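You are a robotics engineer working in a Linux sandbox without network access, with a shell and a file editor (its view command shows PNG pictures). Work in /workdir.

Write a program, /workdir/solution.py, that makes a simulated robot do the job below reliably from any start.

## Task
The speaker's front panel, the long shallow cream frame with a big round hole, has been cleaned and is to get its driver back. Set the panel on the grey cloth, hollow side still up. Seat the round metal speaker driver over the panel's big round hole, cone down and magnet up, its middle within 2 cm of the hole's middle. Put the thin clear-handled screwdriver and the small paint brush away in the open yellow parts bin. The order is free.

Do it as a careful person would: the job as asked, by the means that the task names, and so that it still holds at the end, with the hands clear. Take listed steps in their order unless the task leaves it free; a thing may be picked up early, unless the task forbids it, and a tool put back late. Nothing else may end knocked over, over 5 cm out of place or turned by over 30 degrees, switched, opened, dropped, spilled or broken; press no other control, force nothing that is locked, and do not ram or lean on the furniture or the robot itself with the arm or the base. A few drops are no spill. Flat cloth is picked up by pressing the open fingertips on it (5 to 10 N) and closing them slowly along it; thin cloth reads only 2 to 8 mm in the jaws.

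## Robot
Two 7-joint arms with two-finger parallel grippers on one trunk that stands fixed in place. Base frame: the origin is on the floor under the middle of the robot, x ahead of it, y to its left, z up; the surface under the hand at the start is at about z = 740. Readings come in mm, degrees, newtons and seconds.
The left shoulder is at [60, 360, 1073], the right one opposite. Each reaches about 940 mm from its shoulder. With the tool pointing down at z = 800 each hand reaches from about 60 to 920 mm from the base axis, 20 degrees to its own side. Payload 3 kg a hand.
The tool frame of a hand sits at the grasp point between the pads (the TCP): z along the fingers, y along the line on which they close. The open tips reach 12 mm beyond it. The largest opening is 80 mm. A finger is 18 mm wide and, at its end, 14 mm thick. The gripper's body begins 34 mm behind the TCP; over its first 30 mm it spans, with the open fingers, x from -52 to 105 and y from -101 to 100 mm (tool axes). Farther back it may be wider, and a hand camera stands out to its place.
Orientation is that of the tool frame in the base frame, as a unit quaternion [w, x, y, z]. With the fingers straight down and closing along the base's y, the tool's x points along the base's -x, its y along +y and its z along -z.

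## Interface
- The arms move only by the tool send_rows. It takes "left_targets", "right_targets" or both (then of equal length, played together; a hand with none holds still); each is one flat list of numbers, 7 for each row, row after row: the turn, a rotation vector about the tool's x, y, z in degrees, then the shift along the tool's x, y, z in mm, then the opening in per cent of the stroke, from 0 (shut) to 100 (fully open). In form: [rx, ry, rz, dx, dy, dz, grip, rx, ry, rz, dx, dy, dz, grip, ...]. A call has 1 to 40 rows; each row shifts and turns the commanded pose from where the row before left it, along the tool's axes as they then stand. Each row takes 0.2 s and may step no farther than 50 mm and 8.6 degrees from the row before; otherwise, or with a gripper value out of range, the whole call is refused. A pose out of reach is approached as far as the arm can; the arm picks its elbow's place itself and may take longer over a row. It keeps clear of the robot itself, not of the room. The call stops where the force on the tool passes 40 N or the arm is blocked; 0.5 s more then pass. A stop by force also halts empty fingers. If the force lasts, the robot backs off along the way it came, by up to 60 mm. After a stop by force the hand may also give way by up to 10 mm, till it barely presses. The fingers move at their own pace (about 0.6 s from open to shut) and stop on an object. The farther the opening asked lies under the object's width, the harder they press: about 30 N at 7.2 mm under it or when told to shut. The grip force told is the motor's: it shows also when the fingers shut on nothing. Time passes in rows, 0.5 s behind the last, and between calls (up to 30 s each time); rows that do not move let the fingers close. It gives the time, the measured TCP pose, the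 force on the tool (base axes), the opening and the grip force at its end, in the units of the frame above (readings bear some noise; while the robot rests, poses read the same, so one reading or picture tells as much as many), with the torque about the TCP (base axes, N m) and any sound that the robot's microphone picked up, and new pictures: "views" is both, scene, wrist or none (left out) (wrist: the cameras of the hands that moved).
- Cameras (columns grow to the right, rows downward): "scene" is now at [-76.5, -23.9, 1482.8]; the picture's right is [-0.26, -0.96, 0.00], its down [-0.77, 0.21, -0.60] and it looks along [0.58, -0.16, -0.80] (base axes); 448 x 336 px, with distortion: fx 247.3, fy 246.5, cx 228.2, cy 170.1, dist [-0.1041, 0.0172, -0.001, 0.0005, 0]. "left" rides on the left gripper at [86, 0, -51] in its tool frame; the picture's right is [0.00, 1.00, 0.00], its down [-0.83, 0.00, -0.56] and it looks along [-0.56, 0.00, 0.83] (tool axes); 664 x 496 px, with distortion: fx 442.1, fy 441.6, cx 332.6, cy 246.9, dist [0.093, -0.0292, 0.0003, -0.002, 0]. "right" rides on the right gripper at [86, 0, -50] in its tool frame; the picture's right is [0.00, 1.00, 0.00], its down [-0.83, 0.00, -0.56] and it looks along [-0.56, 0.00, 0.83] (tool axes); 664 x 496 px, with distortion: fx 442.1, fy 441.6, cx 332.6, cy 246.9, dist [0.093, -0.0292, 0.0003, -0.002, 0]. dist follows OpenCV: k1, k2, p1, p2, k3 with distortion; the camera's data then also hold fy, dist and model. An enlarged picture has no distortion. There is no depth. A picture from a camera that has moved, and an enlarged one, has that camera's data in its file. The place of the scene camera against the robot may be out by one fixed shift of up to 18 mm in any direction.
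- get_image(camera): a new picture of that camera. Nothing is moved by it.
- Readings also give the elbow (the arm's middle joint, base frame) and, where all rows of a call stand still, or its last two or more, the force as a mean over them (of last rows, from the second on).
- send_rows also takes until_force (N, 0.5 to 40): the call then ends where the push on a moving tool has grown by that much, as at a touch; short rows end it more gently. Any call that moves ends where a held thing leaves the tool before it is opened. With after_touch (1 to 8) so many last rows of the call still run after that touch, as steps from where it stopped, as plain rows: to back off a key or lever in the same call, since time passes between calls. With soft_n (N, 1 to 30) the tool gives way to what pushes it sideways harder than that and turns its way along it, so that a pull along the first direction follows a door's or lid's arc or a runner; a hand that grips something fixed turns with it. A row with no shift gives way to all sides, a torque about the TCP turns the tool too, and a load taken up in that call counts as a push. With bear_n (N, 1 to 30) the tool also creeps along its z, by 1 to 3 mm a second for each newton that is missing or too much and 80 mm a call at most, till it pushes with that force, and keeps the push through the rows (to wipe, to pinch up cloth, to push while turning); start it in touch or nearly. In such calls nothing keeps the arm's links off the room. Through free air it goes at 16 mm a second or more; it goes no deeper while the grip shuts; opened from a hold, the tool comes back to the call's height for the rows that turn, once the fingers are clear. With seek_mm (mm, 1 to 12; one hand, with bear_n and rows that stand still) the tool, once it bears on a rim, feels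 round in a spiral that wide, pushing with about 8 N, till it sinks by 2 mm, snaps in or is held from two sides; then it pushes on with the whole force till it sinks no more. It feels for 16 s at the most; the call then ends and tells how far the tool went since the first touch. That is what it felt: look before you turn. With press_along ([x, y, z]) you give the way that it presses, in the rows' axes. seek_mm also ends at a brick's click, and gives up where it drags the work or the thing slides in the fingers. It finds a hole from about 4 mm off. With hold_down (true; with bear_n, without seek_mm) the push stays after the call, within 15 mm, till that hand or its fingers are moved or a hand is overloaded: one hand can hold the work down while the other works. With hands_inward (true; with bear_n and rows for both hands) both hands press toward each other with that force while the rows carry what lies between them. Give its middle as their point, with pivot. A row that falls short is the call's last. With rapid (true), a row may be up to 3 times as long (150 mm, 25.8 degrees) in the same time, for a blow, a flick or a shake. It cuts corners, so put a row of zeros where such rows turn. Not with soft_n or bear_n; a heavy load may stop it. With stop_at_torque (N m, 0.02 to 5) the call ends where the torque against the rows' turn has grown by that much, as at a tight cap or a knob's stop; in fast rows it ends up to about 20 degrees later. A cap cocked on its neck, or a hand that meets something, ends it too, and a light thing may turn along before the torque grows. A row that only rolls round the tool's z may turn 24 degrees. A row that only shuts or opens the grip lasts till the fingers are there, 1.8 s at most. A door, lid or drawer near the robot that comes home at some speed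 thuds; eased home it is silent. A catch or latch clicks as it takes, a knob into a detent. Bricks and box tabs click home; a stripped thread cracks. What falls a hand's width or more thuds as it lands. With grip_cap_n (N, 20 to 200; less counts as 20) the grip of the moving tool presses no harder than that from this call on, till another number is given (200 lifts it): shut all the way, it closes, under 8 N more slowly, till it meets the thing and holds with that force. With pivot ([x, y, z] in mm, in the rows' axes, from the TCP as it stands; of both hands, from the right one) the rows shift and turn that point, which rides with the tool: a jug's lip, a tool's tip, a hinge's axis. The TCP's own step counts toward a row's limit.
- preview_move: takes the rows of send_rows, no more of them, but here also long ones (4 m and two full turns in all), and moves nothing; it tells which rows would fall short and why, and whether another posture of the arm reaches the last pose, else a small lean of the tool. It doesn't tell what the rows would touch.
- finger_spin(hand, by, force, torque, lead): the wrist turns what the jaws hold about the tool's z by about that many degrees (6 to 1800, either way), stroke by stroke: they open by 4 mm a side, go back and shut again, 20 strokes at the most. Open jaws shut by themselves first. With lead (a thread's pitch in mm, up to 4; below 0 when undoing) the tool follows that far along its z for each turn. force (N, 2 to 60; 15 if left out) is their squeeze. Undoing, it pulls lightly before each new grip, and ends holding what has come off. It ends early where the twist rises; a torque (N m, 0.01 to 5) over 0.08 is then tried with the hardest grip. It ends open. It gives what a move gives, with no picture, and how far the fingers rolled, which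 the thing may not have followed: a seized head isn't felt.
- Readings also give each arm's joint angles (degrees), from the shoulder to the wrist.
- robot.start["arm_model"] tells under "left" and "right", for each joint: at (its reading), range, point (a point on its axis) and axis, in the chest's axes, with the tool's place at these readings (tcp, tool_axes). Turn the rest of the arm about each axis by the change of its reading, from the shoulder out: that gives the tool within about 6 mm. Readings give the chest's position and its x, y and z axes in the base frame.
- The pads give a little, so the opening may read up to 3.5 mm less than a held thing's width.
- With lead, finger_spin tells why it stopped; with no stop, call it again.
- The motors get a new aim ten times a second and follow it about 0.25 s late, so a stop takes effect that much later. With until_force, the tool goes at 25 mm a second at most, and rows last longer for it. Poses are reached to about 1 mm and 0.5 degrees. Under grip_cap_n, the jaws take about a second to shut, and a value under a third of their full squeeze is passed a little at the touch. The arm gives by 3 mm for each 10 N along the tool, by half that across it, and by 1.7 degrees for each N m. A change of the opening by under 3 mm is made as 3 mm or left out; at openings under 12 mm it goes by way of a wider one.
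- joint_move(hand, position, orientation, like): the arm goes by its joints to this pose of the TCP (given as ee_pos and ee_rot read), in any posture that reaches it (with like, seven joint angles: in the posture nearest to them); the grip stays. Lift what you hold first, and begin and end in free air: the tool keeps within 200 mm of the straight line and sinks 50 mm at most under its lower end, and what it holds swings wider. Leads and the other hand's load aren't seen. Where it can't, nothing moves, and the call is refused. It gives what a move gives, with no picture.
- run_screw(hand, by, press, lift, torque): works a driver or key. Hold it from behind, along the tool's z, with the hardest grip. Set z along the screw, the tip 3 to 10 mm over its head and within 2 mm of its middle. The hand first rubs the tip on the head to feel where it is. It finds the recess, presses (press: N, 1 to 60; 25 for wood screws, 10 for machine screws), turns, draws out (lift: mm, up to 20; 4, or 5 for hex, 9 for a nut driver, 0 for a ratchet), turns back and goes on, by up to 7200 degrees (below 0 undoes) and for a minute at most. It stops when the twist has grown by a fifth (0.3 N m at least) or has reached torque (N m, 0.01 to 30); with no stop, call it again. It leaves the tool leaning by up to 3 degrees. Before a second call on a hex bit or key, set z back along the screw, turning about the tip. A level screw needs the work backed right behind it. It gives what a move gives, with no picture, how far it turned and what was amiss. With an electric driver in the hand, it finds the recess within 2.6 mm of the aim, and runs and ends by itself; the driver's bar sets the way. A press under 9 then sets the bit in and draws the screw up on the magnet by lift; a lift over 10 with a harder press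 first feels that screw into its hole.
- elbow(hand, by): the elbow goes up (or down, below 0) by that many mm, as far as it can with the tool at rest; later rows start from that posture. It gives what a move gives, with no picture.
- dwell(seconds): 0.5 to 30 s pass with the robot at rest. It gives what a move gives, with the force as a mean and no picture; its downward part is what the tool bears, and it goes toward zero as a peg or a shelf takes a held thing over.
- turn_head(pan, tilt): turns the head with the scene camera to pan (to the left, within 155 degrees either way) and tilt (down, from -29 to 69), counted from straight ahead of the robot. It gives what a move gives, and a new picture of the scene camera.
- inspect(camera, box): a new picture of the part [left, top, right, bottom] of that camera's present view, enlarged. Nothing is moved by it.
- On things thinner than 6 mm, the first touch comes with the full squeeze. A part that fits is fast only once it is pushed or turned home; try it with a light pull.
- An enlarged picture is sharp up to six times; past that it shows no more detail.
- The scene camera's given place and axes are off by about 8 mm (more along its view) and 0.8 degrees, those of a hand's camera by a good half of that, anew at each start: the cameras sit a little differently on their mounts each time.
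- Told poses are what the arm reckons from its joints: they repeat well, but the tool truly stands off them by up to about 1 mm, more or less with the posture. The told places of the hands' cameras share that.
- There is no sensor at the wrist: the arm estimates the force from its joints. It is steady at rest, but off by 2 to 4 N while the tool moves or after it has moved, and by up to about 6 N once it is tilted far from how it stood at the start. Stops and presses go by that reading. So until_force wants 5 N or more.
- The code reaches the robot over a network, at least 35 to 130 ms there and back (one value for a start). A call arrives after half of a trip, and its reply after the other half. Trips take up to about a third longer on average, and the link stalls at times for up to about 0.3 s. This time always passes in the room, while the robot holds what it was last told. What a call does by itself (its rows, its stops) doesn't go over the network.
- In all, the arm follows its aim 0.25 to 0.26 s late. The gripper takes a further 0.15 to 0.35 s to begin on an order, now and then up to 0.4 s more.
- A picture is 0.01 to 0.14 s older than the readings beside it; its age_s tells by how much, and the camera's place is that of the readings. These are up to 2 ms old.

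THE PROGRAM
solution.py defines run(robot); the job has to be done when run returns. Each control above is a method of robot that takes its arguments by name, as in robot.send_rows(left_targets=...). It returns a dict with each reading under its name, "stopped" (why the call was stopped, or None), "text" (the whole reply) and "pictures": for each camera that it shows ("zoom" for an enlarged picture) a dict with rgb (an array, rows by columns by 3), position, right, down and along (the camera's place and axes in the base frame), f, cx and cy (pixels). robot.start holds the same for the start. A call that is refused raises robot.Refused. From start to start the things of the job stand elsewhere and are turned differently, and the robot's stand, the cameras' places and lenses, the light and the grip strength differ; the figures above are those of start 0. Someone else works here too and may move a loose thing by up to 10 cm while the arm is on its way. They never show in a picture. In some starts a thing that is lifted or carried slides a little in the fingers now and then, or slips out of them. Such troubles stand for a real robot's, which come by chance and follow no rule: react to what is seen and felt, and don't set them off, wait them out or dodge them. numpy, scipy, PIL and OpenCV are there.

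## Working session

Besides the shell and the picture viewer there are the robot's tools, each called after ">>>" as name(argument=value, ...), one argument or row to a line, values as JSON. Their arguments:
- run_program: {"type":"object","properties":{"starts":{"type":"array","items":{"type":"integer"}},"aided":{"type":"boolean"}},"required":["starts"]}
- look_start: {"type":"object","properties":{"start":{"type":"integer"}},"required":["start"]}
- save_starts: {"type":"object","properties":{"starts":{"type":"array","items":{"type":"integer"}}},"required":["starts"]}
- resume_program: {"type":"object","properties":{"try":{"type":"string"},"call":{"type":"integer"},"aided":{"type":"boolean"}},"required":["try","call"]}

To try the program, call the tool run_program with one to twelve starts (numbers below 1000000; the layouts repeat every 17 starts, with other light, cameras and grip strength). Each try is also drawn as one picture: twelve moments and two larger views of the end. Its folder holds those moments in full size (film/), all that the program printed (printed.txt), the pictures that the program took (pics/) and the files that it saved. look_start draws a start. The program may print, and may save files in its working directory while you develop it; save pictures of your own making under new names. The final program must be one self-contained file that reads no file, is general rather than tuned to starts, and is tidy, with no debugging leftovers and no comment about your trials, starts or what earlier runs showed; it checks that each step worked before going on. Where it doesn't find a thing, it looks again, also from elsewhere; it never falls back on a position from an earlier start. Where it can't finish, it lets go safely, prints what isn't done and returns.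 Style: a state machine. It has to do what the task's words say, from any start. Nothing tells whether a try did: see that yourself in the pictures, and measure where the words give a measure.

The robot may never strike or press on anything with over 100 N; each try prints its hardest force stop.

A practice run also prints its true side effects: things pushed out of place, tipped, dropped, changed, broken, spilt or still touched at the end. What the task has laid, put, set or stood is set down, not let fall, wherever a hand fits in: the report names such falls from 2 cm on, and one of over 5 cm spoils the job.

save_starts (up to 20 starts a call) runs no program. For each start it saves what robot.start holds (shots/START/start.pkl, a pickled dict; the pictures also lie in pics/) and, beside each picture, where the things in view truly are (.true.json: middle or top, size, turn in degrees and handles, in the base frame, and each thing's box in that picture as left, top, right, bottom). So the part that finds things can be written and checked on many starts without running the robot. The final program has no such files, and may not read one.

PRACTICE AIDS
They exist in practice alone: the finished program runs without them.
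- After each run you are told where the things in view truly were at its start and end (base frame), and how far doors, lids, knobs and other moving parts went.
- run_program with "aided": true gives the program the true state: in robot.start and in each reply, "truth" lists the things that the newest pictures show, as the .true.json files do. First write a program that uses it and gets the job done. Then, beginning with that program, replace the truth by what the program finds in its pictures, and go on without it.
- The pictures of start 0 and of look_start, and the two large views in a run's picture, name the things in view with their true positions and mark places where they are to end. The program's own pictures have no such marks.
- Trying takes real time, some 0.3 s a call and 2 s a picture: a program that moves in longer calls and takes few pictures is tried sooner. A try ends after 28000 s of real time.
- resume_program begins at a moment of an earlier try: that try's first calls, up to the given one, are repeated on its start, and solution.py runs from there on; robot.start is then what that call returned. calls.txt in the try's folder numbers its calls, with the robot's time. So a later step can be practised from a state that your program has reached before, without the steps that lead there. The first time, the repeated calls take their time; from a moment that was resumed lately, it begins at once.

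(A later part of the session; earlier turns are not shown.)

```bash
cd /workdir && ls src dev && wc -l src/* && cat src/00_head.py src/10_geom.py src/20_cam.py
```

```text
dev:
avg.py
avg2.py
avg3.py
col.py
common.py
devlib.py
ex1.py
ex2.py
ex3.py
ex4.py
ex5.py
ex6.py
ex7.py
kin_test.py
lib0.py
meas.py
mont.py
mount7.pkl
mounts.pkl
optb.py
reach2.py
scanplan.py
t_cal.py
t_cal2.py
t_cal3.py
t_find.py

src:
00_head.py
10_geom.py
20_cam.py
22_shape.py
25_cal.py
30_arm.py
   16 src/00_head.py
   62 src/10_geom.py
   69 src/20_cam.py
  154 src/22_shape.py
   55 src/25_cal.py
  143 src/30_arm.py
  499 total
"""Puts the screwdriver and the brush in the bin, the panel on the cloth and the driver in the panel.

Lengths are in mm and angles in degrees. A hand pose is (x, y, z, yaw, pitch, roll): with all
three angles at zero the fingers point down and the hand's camera is on the robot's side, and
a positive pitch raises the camera. A place on the bench is (x, y, heading).
"""
import itertools

import cv2
import numpy as np
from scipy import ndimage
from scipy.optimize import least_squares
from scipy.spatial import cKDTree
from scipy.spatial.transform import Rotation

BENCH_GUESS = 740.0

# ---------------------------------------------------------------- geometry

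FINGERS_DOWN = np.diag([-1.0, 1.0, -1.0])


class Setback(Exception):
    """A step did not work out; the state machine decides how to go on."""


def wrap(angle, period=360.0):
    return (angle + period / 2) % period - period / 2


def unit(heading):
    return np.array([np.cos(np.radians(heading)), np.sin(np.radians(heading))])


def heading_of(vector):
    return np.degrees(np.arctan2(vector[1], vector[0]))


def turn_z(heading):
    c, s = unit(heading)
    return np.array([[c, -s, 0], [s, c, 0], [0, 0, 1]])


def axes_of(pose):
    """The tool's axes, as columns, in a hand pose."""
    (cp, sp), (cr, sr) = unit(pose[4]), unit(pose[5])
    lean = np.array([[cp, sp * sr, sp * cr], [0, cr, -sr], [-sp, cp * sr, cp * cr]])
    return turn_z(pose[3]) @ lean @ FINGERS_DOWN


def pose_of(position, axes):
    return np.r_[position, Rotation.from_matrix(axes @ FINGERS_DOWN).as_euler("ZYX", degrees=True)]


def raised(pose, by):
    return pose + [0, 0, by, 0, 0, 0]


def at_height(pose, z):
    return raised(pose, z - pose[2])


def placed(points, place, z=0.0):
    """Points of a thing in the base frame, when the thing stands at a place at height z."""
    return np.asarray(points, float) @ turn_z(place[2]).T + [place[0], place[1], z]


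def seen_from(points, place, z=0.0):
    """The inverse of placed."""
    return (np.asarray(points, float) - [place[0], place[1], z]) @ turn_z(place[2])


def between(start, end, step, turn):
    """Evenly spaced poses after start, up to and with end."""
    change = end - start
    count = int(max(1, np.ceil(np.linalg.norm(change[:3]) / step), np.ceil(np.abs(change[3:]).sum() / turn)))
    return [start + change * k / count for k in range(1, count + 1)]


# ---------------------------------------------------------------- pictures

def told_axes(picture):
    return Rotation.from_matrix(np.array([picture["right"], picture["down"], picture["along"]], float).T).as_matrix()


class View:
    """A picture of a hand's camera, with the hand's frame and opening at that moment."""

    def __init__(self, picture, frame, opening, mount):
        self.rgb = np.ascontiguousarray(picture["rgb"])
        self.frame = frame
        self.focal = np.array([picture["f"], picture.get("fy", picture["f"])], float)
        self.centre = np.array([picture["cx"], picture["cy"]], float) - 0.5
        self.dist = np.array(picture.get("dist", np.zeros(5)), float)
        rows, columns = np.indices(self.rgb.shape[:2])
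        across, down = (columns - self.centre[0]) / self.focal[0], (rows - self.centre[1]) / self.focal[1]
        self.usable = ((down < 0.28) | (np.abs(across) < (opening - 16) / 220)).astype(np.uint8)
        self.mount_at(mount)

    def mount_at(self, mount):
        self.position, self.axes = self.frame[0] + self.frame[1] @ mount[0], self.frame[1] @ mount[1]

    def project(self, points):
        """Pixels of points; those behind the camera or far out of its view get (-9, -9)."""
        local = (np.asarray(points, np.float32) - np.float32(self.position)) @ np.float32(self.axes)
        depth = np.maximum(local[..., 2], 1.0)
        x, y = local[..., 0] / depth, local[..., 1] / depth
        r2 = np.minimum(x * x + y * y, 2.0)
        k1, k2, p1, p2, k3 = self.dist.tolist()
        gain = 1 + r2 * (k1 + r2 * (k2 + r2 * k3))
        bent = np.stack([x * gain + 2 * p1 * x * y + p2 * (r2 + 2 * x * x),
                         y * gain + 2 * p2 * x * y + p1 * (r2 + 2 * y * y)], -1)
        return np.where((r2 < 2.0)[..., None], bent * np.float32(self.focal) + np.float32(self.centre), np.float32(-9))

    def rays(self, pixels):
        """Directions of pixels in the camera's own axes."""
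        matrix = np.array([[self.focal[0], 0, self.centre[0]], [0, self.focal[1], self.centre[1]], [0, 0, 1]])
        flat = cv2.undistortPoints(np.asarray(pixels, float).reshape(-1, 1, 2), matrix, self.dist)[:, 0]
        rays = np.c_[flat, np.ones(len(flat))]
        return rays / np.linalg.norm(rays, axis=1)[:, None]

    def tones(self, blur):
        """Log brightness, redness and blueness of each pixel."""
        red, green, blue = cv2.split(np.log(cv2.GaussianBlur(np.float32(self.rgb), (0, 0), blur) + 8))
        return cv2.merge([green, red - green, blue - green])

    def lookup(self, mask, points):
        """A picture-sized mask's values at a grid of points; 0 where they aren't in view."""
        return cv2.remap(np.uint8(mask) * self.usable, self.project(points), None, cv2.INTER_NEAREST)


class Patch:
    """A level grid over a part of the bench."""

    def __init__(self, low, high, cell):
        self.low, self.cell = np.array(low, float), cell
        self.xy = np.stack(np.meshgrid(*(np.arange(a, b, cell, dtype=np.float32) for a, b in zip(low, high)),
                                       indexing="ij"), -1)
        self.size = self.xy.shape[:2]

    def at(self, z):
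        return np.dstack([self.xy, np.full(self.size, z, np.float32)])

    def read(self, layer, points, order=1):
        cells = (points[..., :2] - self.low) / self.cell
        return ndimage.map_coordinates(layer, np.moveaxis(cells, -1, 0), order=order, mode="nearest")
```

```bash
cd /workdir && cat src/22_shape.py src/25_cal.py
```

```text
# ---------------------------------------------------------------- finding shapes

# An edge's kind: the field that shows it, and the sign of the change toward the edge's left.
KINDS = {"any": ("any", 1), "light": (0, 1), "dark": (0, -1), "red": (1, 1), "green": (1, -1),
         "blue": (2, 1), "yellow": (2, -1)}
TONE_WEIGHTS = np.float32([1, 3, 2])


def line(kind, z, *corners):
    return kind, z, np.array([complex(*corner) for corner in corners])


def arc(kind, z, radius, x=0.0, y=0.0, first=0, last=360):
    return kind, z, complex(x, y) + radius * np.exp(1j * np.radians(np.linspace(first, last, 37)))


def box(kind, z, half_x, half_y):
    return line(kind, z, (half_x, half_y), (-half_x, half_y), (-half_x, -half_y), (half_x, -half_y), (half_x, half_y))


def flanks(kind, z, *profile):
    """Both sides of a long part, from its half widths along x."""
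    return [line(kind, z, *[(x, -half) for x, half in profile]), line(kind, z, *profile[::-1])]


def edge_fields(views, patch, z):
    """Edge strength and direction on a level plane, as complex fields averaged over the views."""
    sums, count = np.zeros((4, *patch.size), np.complex64), np.zeros(patch.size, np.float32)
    for view in views:
        pixels = view.project(patch.at(z))
        seen = cv2.erode(cv2.remap(view.usable, pixels, None, cv2.INTER_NEAREST), np.ones((5, 5)))
        if not seen.any():
            continue
        left, top, wide, tall = cv2.boundingRect(seen)
        part = np.s_[top:top + tall, left:left + wide]
        scale = view.focal[0] * patch.cell * -view.axes[2, 2] / (view.position[2] - z)
        flat = cv2.remap(view.tones(max(0.5 * scale, 0.5)), pixels[part], None, cv2.INTER_LINEAR,
                         borderMode=cv2.BORDER_REPLICATE)
        flat = cv2.GaussianBlur(flat, (0, 0), 0.6) * TONE_WEIGHTS
        slopes = np.moveaxis(cv2.Sobel(flat, -1, 0, 1) + 1j * cv2.Sobel(flat, -1, 1, 0), -1, 0) / 8
        energy = np.array([cv2.GaussianBlur(np.abs(slope) ** 2, (0, 0), 1.2) for slope in slopes])
        sums[:3][:, *part] += slopes / np.sqrt(energy + 0.03 ** 2) * seen[part]
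        sums[3][part] += (slopes ** 2).sum(0) / (energy.sum(0) + 0.04 ** 2) * seen[part]
        count += seen
    return dict(zip((0, 1, 2, "any"), sums / np.maximum(count, 1)))


class Shape:
    """Level edges of a thing, by which it is found in pictures."""

    def __init__(self, edges, cell, spacing, period=360):
        self.cell, self.period = cell, period
        self.layers = {}
        for kind, z, corners in edges:
            lengths = np.r_[0, np.cumsum(np.abs(np.diff(corners)))]
            ends = np.interp(np.linspace(0, lengths[-1], max(1, round(lengths[-1] / spacing)) + 1), lengths, corners)
            field, sign = KINDS[kind]
            normals = 1j * np.diff(ends) / np.abs(np.diff(ends))
            self.layers.setdefault((z, field), []).extend(zip((ends[1:] + ends[:-1]) / 2, sign * normals))
        self.layers = {key: np.array(samples).T for key, samples in self.layers.items()}
        self.count = sum(samples.shape[1] for samples in self.layers.values())
        self.radius = max(np.abs(spots).max() for spots, _ in self.layers.values())

    def turned(self, headings):
        """For each layer, the spots and what their field should read, at these headings."""
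        turn = np.exp(1j * np.radians(headings))[..., None]
        return [(key, spots * turn, (normals * turn) ** (2 if key[1] == "any" else 1))
                for key, (spots, normals) in self.layers.items()]

    def fields(self, views, patch, base):
        return {z: edge_fields(views, patch, base + z) for z in {z for z, _ in self.layers}}

    def candidates(self, views, low, high, base):
        """The best few places between two corners, from a coarse search over all headings."""
        rim = int(self.radius / self.cell) + 2
        patch = Patch(np.subtract(low, rim * self.cell), np.add(high, rim * self.cell), self.cell)
        fields = self.fields(views, patch, base)
        rows, columns = np.subtract(patch.size, 2 * rim)
        best, best_heading = np.full((rows, columns), -np.inf, np.float32), np.zeros((rows, columns))
        for heading in np.arange(0, self.period, np.degrees(2 * self.cell / self.radius)):
            score = np.zeros((rows, columns), np.complex64)
            for (z, field), spots, reads in self.turned(heading):
                for spot, read in zip(spots / self.cell, np.complex64(reads.conj())):
                    row, column = rim + round(spot.real), rim + round(spot.imag)
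                    score += read * fields[z][field][row:row + rows, column:column + columns]
            best_heading[score.real > best] = heading
            best = np.maximum(best, score.real)
        peaks = np.argwhere(best == ndimage.maximum_filter(best, 7))
        peaks = peaks[np.argsort(-best[*peaks.T])[:3]]
        return [np.r_[patch.xy[*peak + rim], best_heading[*peak]] for peak in peaks]

    def refine(self, views, place, base):
        """The best place close to a given one, and its score."""
        reach = self.radius + 6 * self.cell
        patch = Patch(place[:2] - reach, place[:2] + reach, self.cell / 2)
        fields = self.fields(views, patch, base)
        steps = np.array(list(itertools.product(range(-3, 4), repeat=3))) * [1, 1, np.degrees(1.3 / self.radius)]
        for size in (self.cell / 2, self.cell / 6):
            tries, scores = place + steps * size, 0
            for (z, field), spots, reads in self.turned(tries[:, 2]):
                points = np.stack([spots.real, spots.imag], -1) + tries[:, None, :2]
                scores = scores + (patch.read(fields[z][field], points) * reads.conj()).real.sum(1) / self.count
            place = tries[np.argmax(scores)]
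        return scores.max(), place

    def find(self, views, low, high, base):
        """The score and place of the best match between two corners."""
        return max((self.refine(views, place, base) for place in self.candidates(views, low, high, base)),
                   key=lambda match: match[0])


def brush_shape():
    body = (-53, 12), (-15, 12), (-2, 5.7), (6, 5.8), (25, 8.5), (54, 9.7), (70, 9), (81, 6)
    return Shape([*flanks("any", 6, *body), *flanks("yellow", 6, (-84, 15), (-55, 12.2)),
                  *flanks("dark", 6, (-24, 12), *body[1:4]), *flanks("dark", 6, *body[5:], (85, 0)),
                  line("yellow", 6, (-85, 14), (-85, -14)), line("blue", 6, (-53, 11), (-53, -11)),
                  line("dark", 6, (-26, 11), (-26, -11)), line("dark", 6, (54, 9), (54, -9))], 2.0, 7)


def screwdriver_shape():
    body = (-56, 1.8), (-8, 3), (4, 6), (10, 5.3), (60, 5.3)
    return Shape([*flanks("blue", 5, *body), *flanks("any", 5, *body), *flanks("dark", 2, (-68, 1.8), (-57, 1.8)),
                  *flanks("red", 5, (31, 2.8), (43, 2.8)), line("red", 5, (31, 3), (31, -3)),
                  line("red", 5, (43, -3), (43, 3)), line("dark", 2, (-68, 2), (-68, -2)),
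                  line("dark", 2, (-57, -2), (-57, 2))], 1.6, 7)


def panel_shape():
    return Shape([box("any", 18, 116.3, 61.3), box("dark", 18, 113.3, 58.3),
                  arc("light", 12, 43, 8), arc("dark", 12, 39.7, 8),
                  arc("light", 12, 22.6, -66, 18), arc("dark", 12, 19.4, -66, 18),
                  arc("dark", 66, 10, -95.5, -13.7)], 2.4, 14)


def driver_shape():
    side = np.array([44 - 37j, 46.3, 44 + 37j, 42 + 42j])
    flange = "any", 4, np.r_[np.outer(1j ** np.arange(4), side).ravel(), side[0]]
    screw_holes = [arc("dark", 4, 2.2, x, y) for x in (-36.8, 36.8) for y in (-36.8, 36.8)]
    return Shape([flange, ("green", *flange[1:]), *screw_holes, arc("any", 14, 38), arc("any", 22, 30.5),
                  arc("any", 47, 19.7), arc("blue", 47, 19.7), arc("any", 47, 7.5)], 2.0, 9, period=90)


def bin_shape():
    outer = (117, 74.7), (-117, 74.7), (-117, -74.7), (117, -74.7)
    inner = (114, 71.5), (-113.7, 71.5), (-113.7, -71.5), (114, -71.5)
    return Shape([line("any", 125, *outer), line("yellow", 125, *outer), line("dark", 125, *inner),
                  line("any", 65, (116.5, -62), (116.5, 62)), line("yellow", 65, (116.5, -62), (116.5, 62)),
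                  line("dark", 65, (113.3, -62), (113.3, 62)), box("any", 3, 113, 70.5)], 3.0, 22)


def cloth_shape():
    return Shape([box("green", 3, 120, 140), box("blue", 3, 120, 140)], 8.0, 20, period=180)


def matched_rays(shots):
    """Pairs of lines of sight to the same spots, as (shot, other shot, rays, other rays)."""
    sift = cv2.SIFT_create(3000, contrastThreshold=0.01)
    found = []
    for view in shots:
        points, looks = sift.detectAndCompute(cv2.cvtColor(view.rgb, cv2.COLOR_RGB2GRAY), view.usable)
        found.append((np.array([point.pt for point in points]), looks))
    pairs = []
    for a, b in itertools.combinations(range(len(shots)), 2):
        if min(len(found[a][0]), len(found[b][0])) < 2:
            continue
        twins = [(best.queryIdx, best.trainIdx)
                 for best, second in cv2.BFMatcher().knnMatch(found[a][1], found[b][1], 2)
                 if best.distance < 0.8 * second.distance]
        if twins:
            here, there = np.array(twins).T
            pairs.append((a, b, shots[a].rays(found[a][0][here]), shots[b].rays(found[b][0][there])))
    return pairs


def calibrate(shots, frames, mount):
    """Finds how a camera sits on its hand from views of one patch of bench in several hand frames.

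    Gives the mount, the number of spots that agree with it, and those spots' heights.
    """
    pairs = matched_rays(shots)

    def changed(change):
        return mount[0] + change[:3], mount[1] @ Rotation.from_rotvec(change[3:], degrees=True).as_matrix()

    def crossings(change):
        offset, turn = changed(change)
        gaps, heights = [np.zeros(0)], [np.zeros(0)]
        for a, b, rays_a, rays_b in pairs:
            (at_a, axes_a), (at_b, axes_b) = frames[a], frames[b]
            eye_a, eye_b = at_a + axes_a @ offset, at_b + axes_b @ offset
            u, v = rays_a @ (axes_a @ turn).T, rays_b @ (axes_b @ turn).T
            normal = np.cross(u, v)
            size = np.maximum(np.linalg.norm(normal, axis=1), 1e-9)
            far_a, far_b = ((np.cross(eye_b - eye_a, ray) * normal).sum(1) / size ** 2 for ray in (v, u))
            gaps.append(normal @ (eye_b - eye_a) / size / np.hypot(far_a, far_b) * shots[a].focal[0])
            heights.append(eye_a[2] + u[:, 2] * far_a)
        return np.concatenate(gaps), np.concatenate(heights)

    change = np.zeros(6)
    for gate in (25, 6, 2):
        gaps, heights = crossings(change)
        keep = (np.abs(gaps) < gate) & (np.abs(heights - BENCH_GUESS) < 100)
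        change = least_squares(lambda c: np.r_[crossings(c)[0][keep], c / [5, 5, 5, 0.5, 0.5, 0.5]], change,
                               loss="soft_l1", f_scale=gate / 5).x
    gaps, heights = crossings(change)
    keep = (np.abs(gaps) < 1) & (np.abs(heights - BENCH_GUESS) < 100)
    return changed(change), heights[keep]
```

```bash
cd /workdir && cat src/30_arm.py dev/common.py dev/t_find.py dev/scanplan.py dev/devlib.py
```

```text
# ---------------------------------------------------------------- arms

class Arm:
    """One arm: a model of its joints, and moves along straight lines between hand poses."""

    def __init__(self, rig, name):
        self.rig, self.name = rig, name
        start = rig.robot.start
        model = start["arm_model"][name]
        chest, origin = np.array(start["chest axes"]).T, np.array(start["chest position"])
        self.rest = np.array(model["at"])
        self.limits = np.array(model["range"])
        self.pivots = np.array(model["point"]) @ chest.T + origin
        axes = np.array(model["axis"]) @ chest.T
        self.hinges = axes / np.linalg.norm(axes, axis=1)[:, None]
        self.cross = np.cross(np.eye(3)[None], self.hinges[:, None])
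        self.cross2 = self.cross @ self.cross
        self.tcp = chest @ np.array(model["tcp"]) + origin
        self.tool = chest @ np.array(model["tool_axes"]).T
        self.shoulder = self.pivots[0]
        self.opening = 80.0
        self.aim = None
        told = start["pictures"][name]
        position, axes = self.frame
        self.mount = axes.T @ (told["position"] - position), axes.T @ told_axes(told)

    def reading(self, what):
        return np.array(self.rig.last[f"{self.name}_{what}"], float)

    @property
    def width(self):
        return float(self.reading("width"))

    @property
    def frame(self):
        return self.reading("ee_pos"), Rotation.from_quat(np.roll(self.reading("ee_rot"), -1)).as_matrix()

    @property
    def pose(self):
        return pose_of(*self.frame)

    def chain(self, joints):
        """The tool's position and axes, and each joint's point and axis, at these joint angles."""
        angles = np.radians(joints - self.rest)[:, None, None]
        turns = np.eye(3) + np.sin(angles) * self.cross + (1 - np.cos(angles)) * self.cross2
        turn, shift, points, hinges = np.eye(3), np.zeros(3), np.empty((7, 3)), np.empty((7, 3))
        for i in range(7):
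            points[i], hinges[i] = turn @ self.pivots[i] + shift, turn @ self.hinges[i]
            turn = turn @ turns[i]
            shift = points[i] - turn @ self.pivots[i]
        return turn @ self.tcp + shift, turn @ self.tool, points, hinges

    def follow(self, joints, pose):
        """The joint angles after the least change that reaches a nearby pose, or None."""
        goal = axes_of(pose)
        for _ in range(8):
            position, axes, points, hinges = self.chain(joints)
            twist = goal @ axes.T
            twist = twist - twist.T
            error = np.r_[(pose[:3] - position) / 1000, twist[2, 1] / 2, twist[0, 2] / 2, twist[1, 0] / 2]
            if np.abs(error).max() < 1e-3:
                return joints
            jacobian = np.vstack([np.cross(hinges, position - points).T / 1000, hinges.T])
            step = jacobian.T @ np.linalg.solve(jacobian @ jacobian.T + 1e-5 * np.eye(6), error)
            joints = joints + np.degrees(step)
        return None

    def slack(self, joints):
        """Degrees left before a joint's stop or the stretched elbow."""
        return min((joints - self.limits[:, 0]).min(), (self.limits[:, 1] - joints).min(), joints[3] - 32)

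    def trace(self, poses, start=None, joints=None):
        """Predicts a path: gives its least slack and the joint angles at each pose, or None."""
        start = self.pose if start is None else start
        joints = self.reading("joint angles") if joints is None else joints
        slack, allowed, passed = np.inf, min(3.0, self.slack(joints) - 2), []
        for pose in poses:
            for point in between(start, pose, 70, 20):
                joints = self.follow(joints, point)
                if joints is None or self.slack(joints) < allowed:
                    return None
                slack = min(slack, self.slack(joints))
            passed.append(joints)
            start = pose
        return slack, passed

    def route(self, poses, start=None, joints=None):
        """Winds the yaw of a path the way that suits the wrist: gives slack, poses and joints, or None."""
        start = self.pose if start is None else start
        best = None
        short = wrap(poses[0][3] - start[3])
        for spin in (short, short - np.copysign(360, short)):
            wound = [pose + [0, 0, 0, start[3] + spin - poses[0][3], 0, 0] for pose in poses]
            traced = self.trace(wound, start, joints)
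            if traced and (best is None or traced[0] > best[0]):
                best = traced[0], wound, traced[1]
            if best and best[0] > 10:
                break
        return best

    def send(self, rows, **options):
        self.rig.last = self.rig.robot.send_rows(
            **{f"{self.name}_targets": [float(value) for row in rows for value in row]}, **options)
        return self.rig.last["stopped"]

    def move(self, *poses, step=40.0, turn=7.5, **options):
        """Runs through poses, whose yaw counts on from the present one; gives why it stopped, or None."""
        start = self.pose
        if self.aim is not None:
            start = np.r_[self.aim[:3], start[3] + wrap(self.aim[3] - start[3]), self.aim[4:]]
        rows = []
        for pose in poses:
            for point in between(start, pose, step, turn):
                axes = axes_of(start)
                rows.append([*Rotation.from_matrix(axes.T @ axes_of(point)).as_rotvec(degrees=True),
                             *axes.T @ (point[:3] - start[:3]), self.opening / 0.8])
                start = point
        self.aim = None
        for first in range(0, len(rows), 40):
            stopped = self.send(rows[first:first + 40], **options)
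            if stopped:
                return stopped
        if not self.is_at(start, 4, 2):
            return "the arm fell short"
        self.aim = start
        return None

    def is_at(self, pose, mm, degrees):
        position, axes = self.frame
        return (np.linalg.norm(position - pose[:3]) < mm
                and np.degrees(Rotation.from_matrix(axes.T @ axes_of(pose)).magnitude()) < degrees)

    def grip(self, opening):
        self.opening = opening
        self.send([[0, 0, 0, 0, 0, 0, opening / 0.8]])

    def camera_pose(self, target, distance, yaw, pitch):
        """The hand pose that has a target in the middle of the picture."""
        axes = axes_of([0, 0, 0, yaw, pitch, 0])
        position = np.array(target) - axes @ (self.mount[0] + distance * self.mount[1][:, 2])
        return np.r_[position, yaw, pitch, 0]

import sys,glob,pickle,os,time
sys.path.insert(0,'/workdir')
import numpy as np, cv2
ns={}
exec(compile(''.join(open(f).read() for f in sorted(glob.glob('/workdir/src/*.py'))),'/workdir/solution.py','exec'),ns)
globals().update(ns)
def load(f): return pickle.load(open(f,'rb'))
def told_mount(d):
    p,R=d['frame']; return R.T@(d['pic']['position']-p), R.T@told_axes(d['pic'])
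def mview(d,mount): return View(d['pic'],d['frame'],d['width'],mount)
MOUNTS=load('/workdir/dev/mounts.pkl')
NAMES={'panel':'speaker front panel','driver':'speaker driver','sd':'clear tester screwdriver','bin':'yellow parts bin','brush':'small paint brush','cloth':'grey cleaning cloth','seat':'front panel driver seat','cab':'yellow speaker cabinet'}
def places(T):
    P={}
    for k,n in NAMES.items():
        t=T.get(n)
        if t is None: continue
        c=t.get('centre') or t.get('top'); y=t.get('yaw') or (-2.3 if k=='cloth' else 0)
        y={'panel':y+90,'sd':y-90,'bin':y-90,'cab':y+90,'seat':y+90}.get(k,y)
        P[k]=np.array([c[0],c[1],wrap(y)],float)
    return P
def scene(s):
    V={};T={}
    for f in sorted(glob.glob(f'/workdir/data/{s}/[lr]_*.pkl')):
        d=load(f);k=os.path.basename(f)[:-4]
        V[k]=mview(d,MOUNTS[s,k[0]])
        for t in d['truth']: T[t['name']]=t
    return V,places(T),T
from common import *
SH={'brush':brush_shape(),'sd':screwdriver_shape(),'panel':panel_shape(),'driver':driver_shape(),'bin':bin_shape(),'cloth':cloth_shape()}
CL={'brush':'l_brush0','sd':'l_sd0','panel':'r_panel0','driver':'r_driver0','bin':'l_bin0','cloth':'l_scan2'}
if __name__=='__main__':
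  names=sys.argv[1].split(',')
  for k in names:
    sh=SH[k]; print(k,sh.count); rows=[]
    for s in map(int,sys.argv[2:] or range(17)):
        V,P,T=scene(s); S=[v for n,v in V.items() if 'scan' in n]; t=time.time()
        C=[sh.refine(S,p,740) for p in sh.candidates(S,(250,-560),(950,520),740)]
        err=lambda p:np.r_[p[:2]-P[k][:2],wrap(p[2]-P[k][2],sh.period)]
        good=[c for c in C if np.abs(err(c[1])).max()<12]; bad=[c for c in C if np.abs(err(c[1])).max()>=12]
        t=time.time()-t
        sc,p=sh.find([V[CL[k]]],P[k][:2]-110,P[k][:2]+110,740)
        rows.append([good[0][0] if good else 0,max([c[0] for c in bad]+[0]),*(err(good[0][1]) if good else (99,99,99)),sc,*err(p),t])
    R=np.array(rows); np.set_printoptions(linewidth=200,suppress=True)
    print(' true ',(R[:,0]*100).round().astype(int)); print(' false',(R[:,1]*100).round().astype(int)); print(' close',(R[:,5]*100).round().astype(int))
    print(' survey max err',np.abs(R[:,2:5]).max(0).round(1),'close max err',np.abs(R[:,6:9]).max(0).round(1),'rms',np.sqrt((R[:,6:9]**2).mean(0)).round(1),'time',R[:,9].mean().round(1),flush=True)
from common import *
class Rg:
    def __init__(s,n):
        class Rb: start=load(f'/workdir/shots/{n}/start.pkl')
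        s.robot=Rb; s.last=Rb.start; s.arms={h:Arm(s,h) for h in('left','right')}
SCAN={'left':[((730,300),500,0,8),((720,60),470,-45,5),((420,130),440,0,34),((480,60),380,-90,0),((560,220),400,-175,15),((520,200),400,60,-5)],
      'right':[((720,-100),500,30,5),((420,-380),440,0,34),((450,-120),400,0,20),((460,-200),380,90,0),((520,-260),400,175,15),((520,-330),400,-50,-5)]}
if __name__=='__main__':
  rng=np.random.default_rng(0)
  for h,sc in SCAN.items():
    for n in range(17):
        g=Rg(n);a=g.arms[h]; st=a.pose;q=None;sl=[]
        P=[]
        for t,d,y,p in sc:
            pose=a.camera_pose([*t,740],d,y,p);P.append(pose)
            r=a.route([pose],st,q)
            if r is None: sl.append(None); continue
            sl.append((round(r[0]),round(r[1][-1][3]-st[3])));st=r[1][-1];q=r[2][-1]
        if n<3 or None in sl: print(h,n,sl)
    print(np.array(P).round())
    # conditioning
    X=np.c_[rng.uniform(300,700,3000),rng.uniform(-500,300,3000),np.full(3000,742.)]
    pic=g.robot.start['pictures'][h]; errs=[]
    for trial in range(20):
        V=[];F=[]
        for pose in P:
            R=axes_of(pose);F.append((pose[:3]+rng.normal(0,.4,3),R@Rotation.from_rotvec(rng.normal(0,.06,3),degrees=True).as_matrix()))
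            V.append(View(pic,pose[:3]+R@a.mount[0],R@a.mount[1]))
        px=[v.project(X) for v in V]; ok=[(p[:,0]>0)&(p[:,0]<664)&(p[:,1]>0)&(p[:,1]<380) for p in px]
        pairs=[]
        for i,j in itertools.combinations(range(len(V)),2):
            k=np.where(ok[i]&ok[j])[0][::15]
            if len(k): pairs.append((i,j,V[i].rays(px[i][k]+rng.normal(0,.3,(len(k),2))),V[j].rays(px[j][k])))
        ns['matched_rays']=lambda s:pairs
        m,z=calibrate(V,F,a.mount)
        errs.append(np.r_[m[0]-a.mount[0],Rotation.from_matrix(a.mount[1].T@m[1]).as_rotvec(degrees=True),np.median(z)-742])
    print(np.std(errs,0).round(2))
import pickle
class Rig0:
    def __init__(s,robot):
        s.robot=robot; s.last=robot.start
        s.arms={h:Arm(s,h) for h in ('left','right')}
        s.n=0
    def go(s,h,*poses,**kw):
        a=s.arms[h]; r=a.route([np.array(p,float) for p in poses])
        if r is None: print('NO ROUTE',h,poses); return False
        st=a.move(*r[1],**kw)
        print('go',h,r[1][-1].round(1),'err',(a.pose-r[1][-1]).round(1),st,'dq',(a.reading('joint angles')-r[2][-1]).round(0),'slack',round(r[0]),'F',a.reading('force'),'w',a.width)
        return st is None
    def shot(s,cam,tag):
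        r=s.robot.get_image(camera=cam)
        pickle.dump({'pic':r['pictures'][cam],'truth':r.get('truth'),'frame':s.arms[cam].frame if cam in s.arms else None,'width':s.arms[cam].width if cam in s.arms else None},open(f'{tag}.pkl','wb'))
        cv2.imwrite(tag+'.png',r['pictures'][cam]['rgb'][:,:,::-1])
        return r
```

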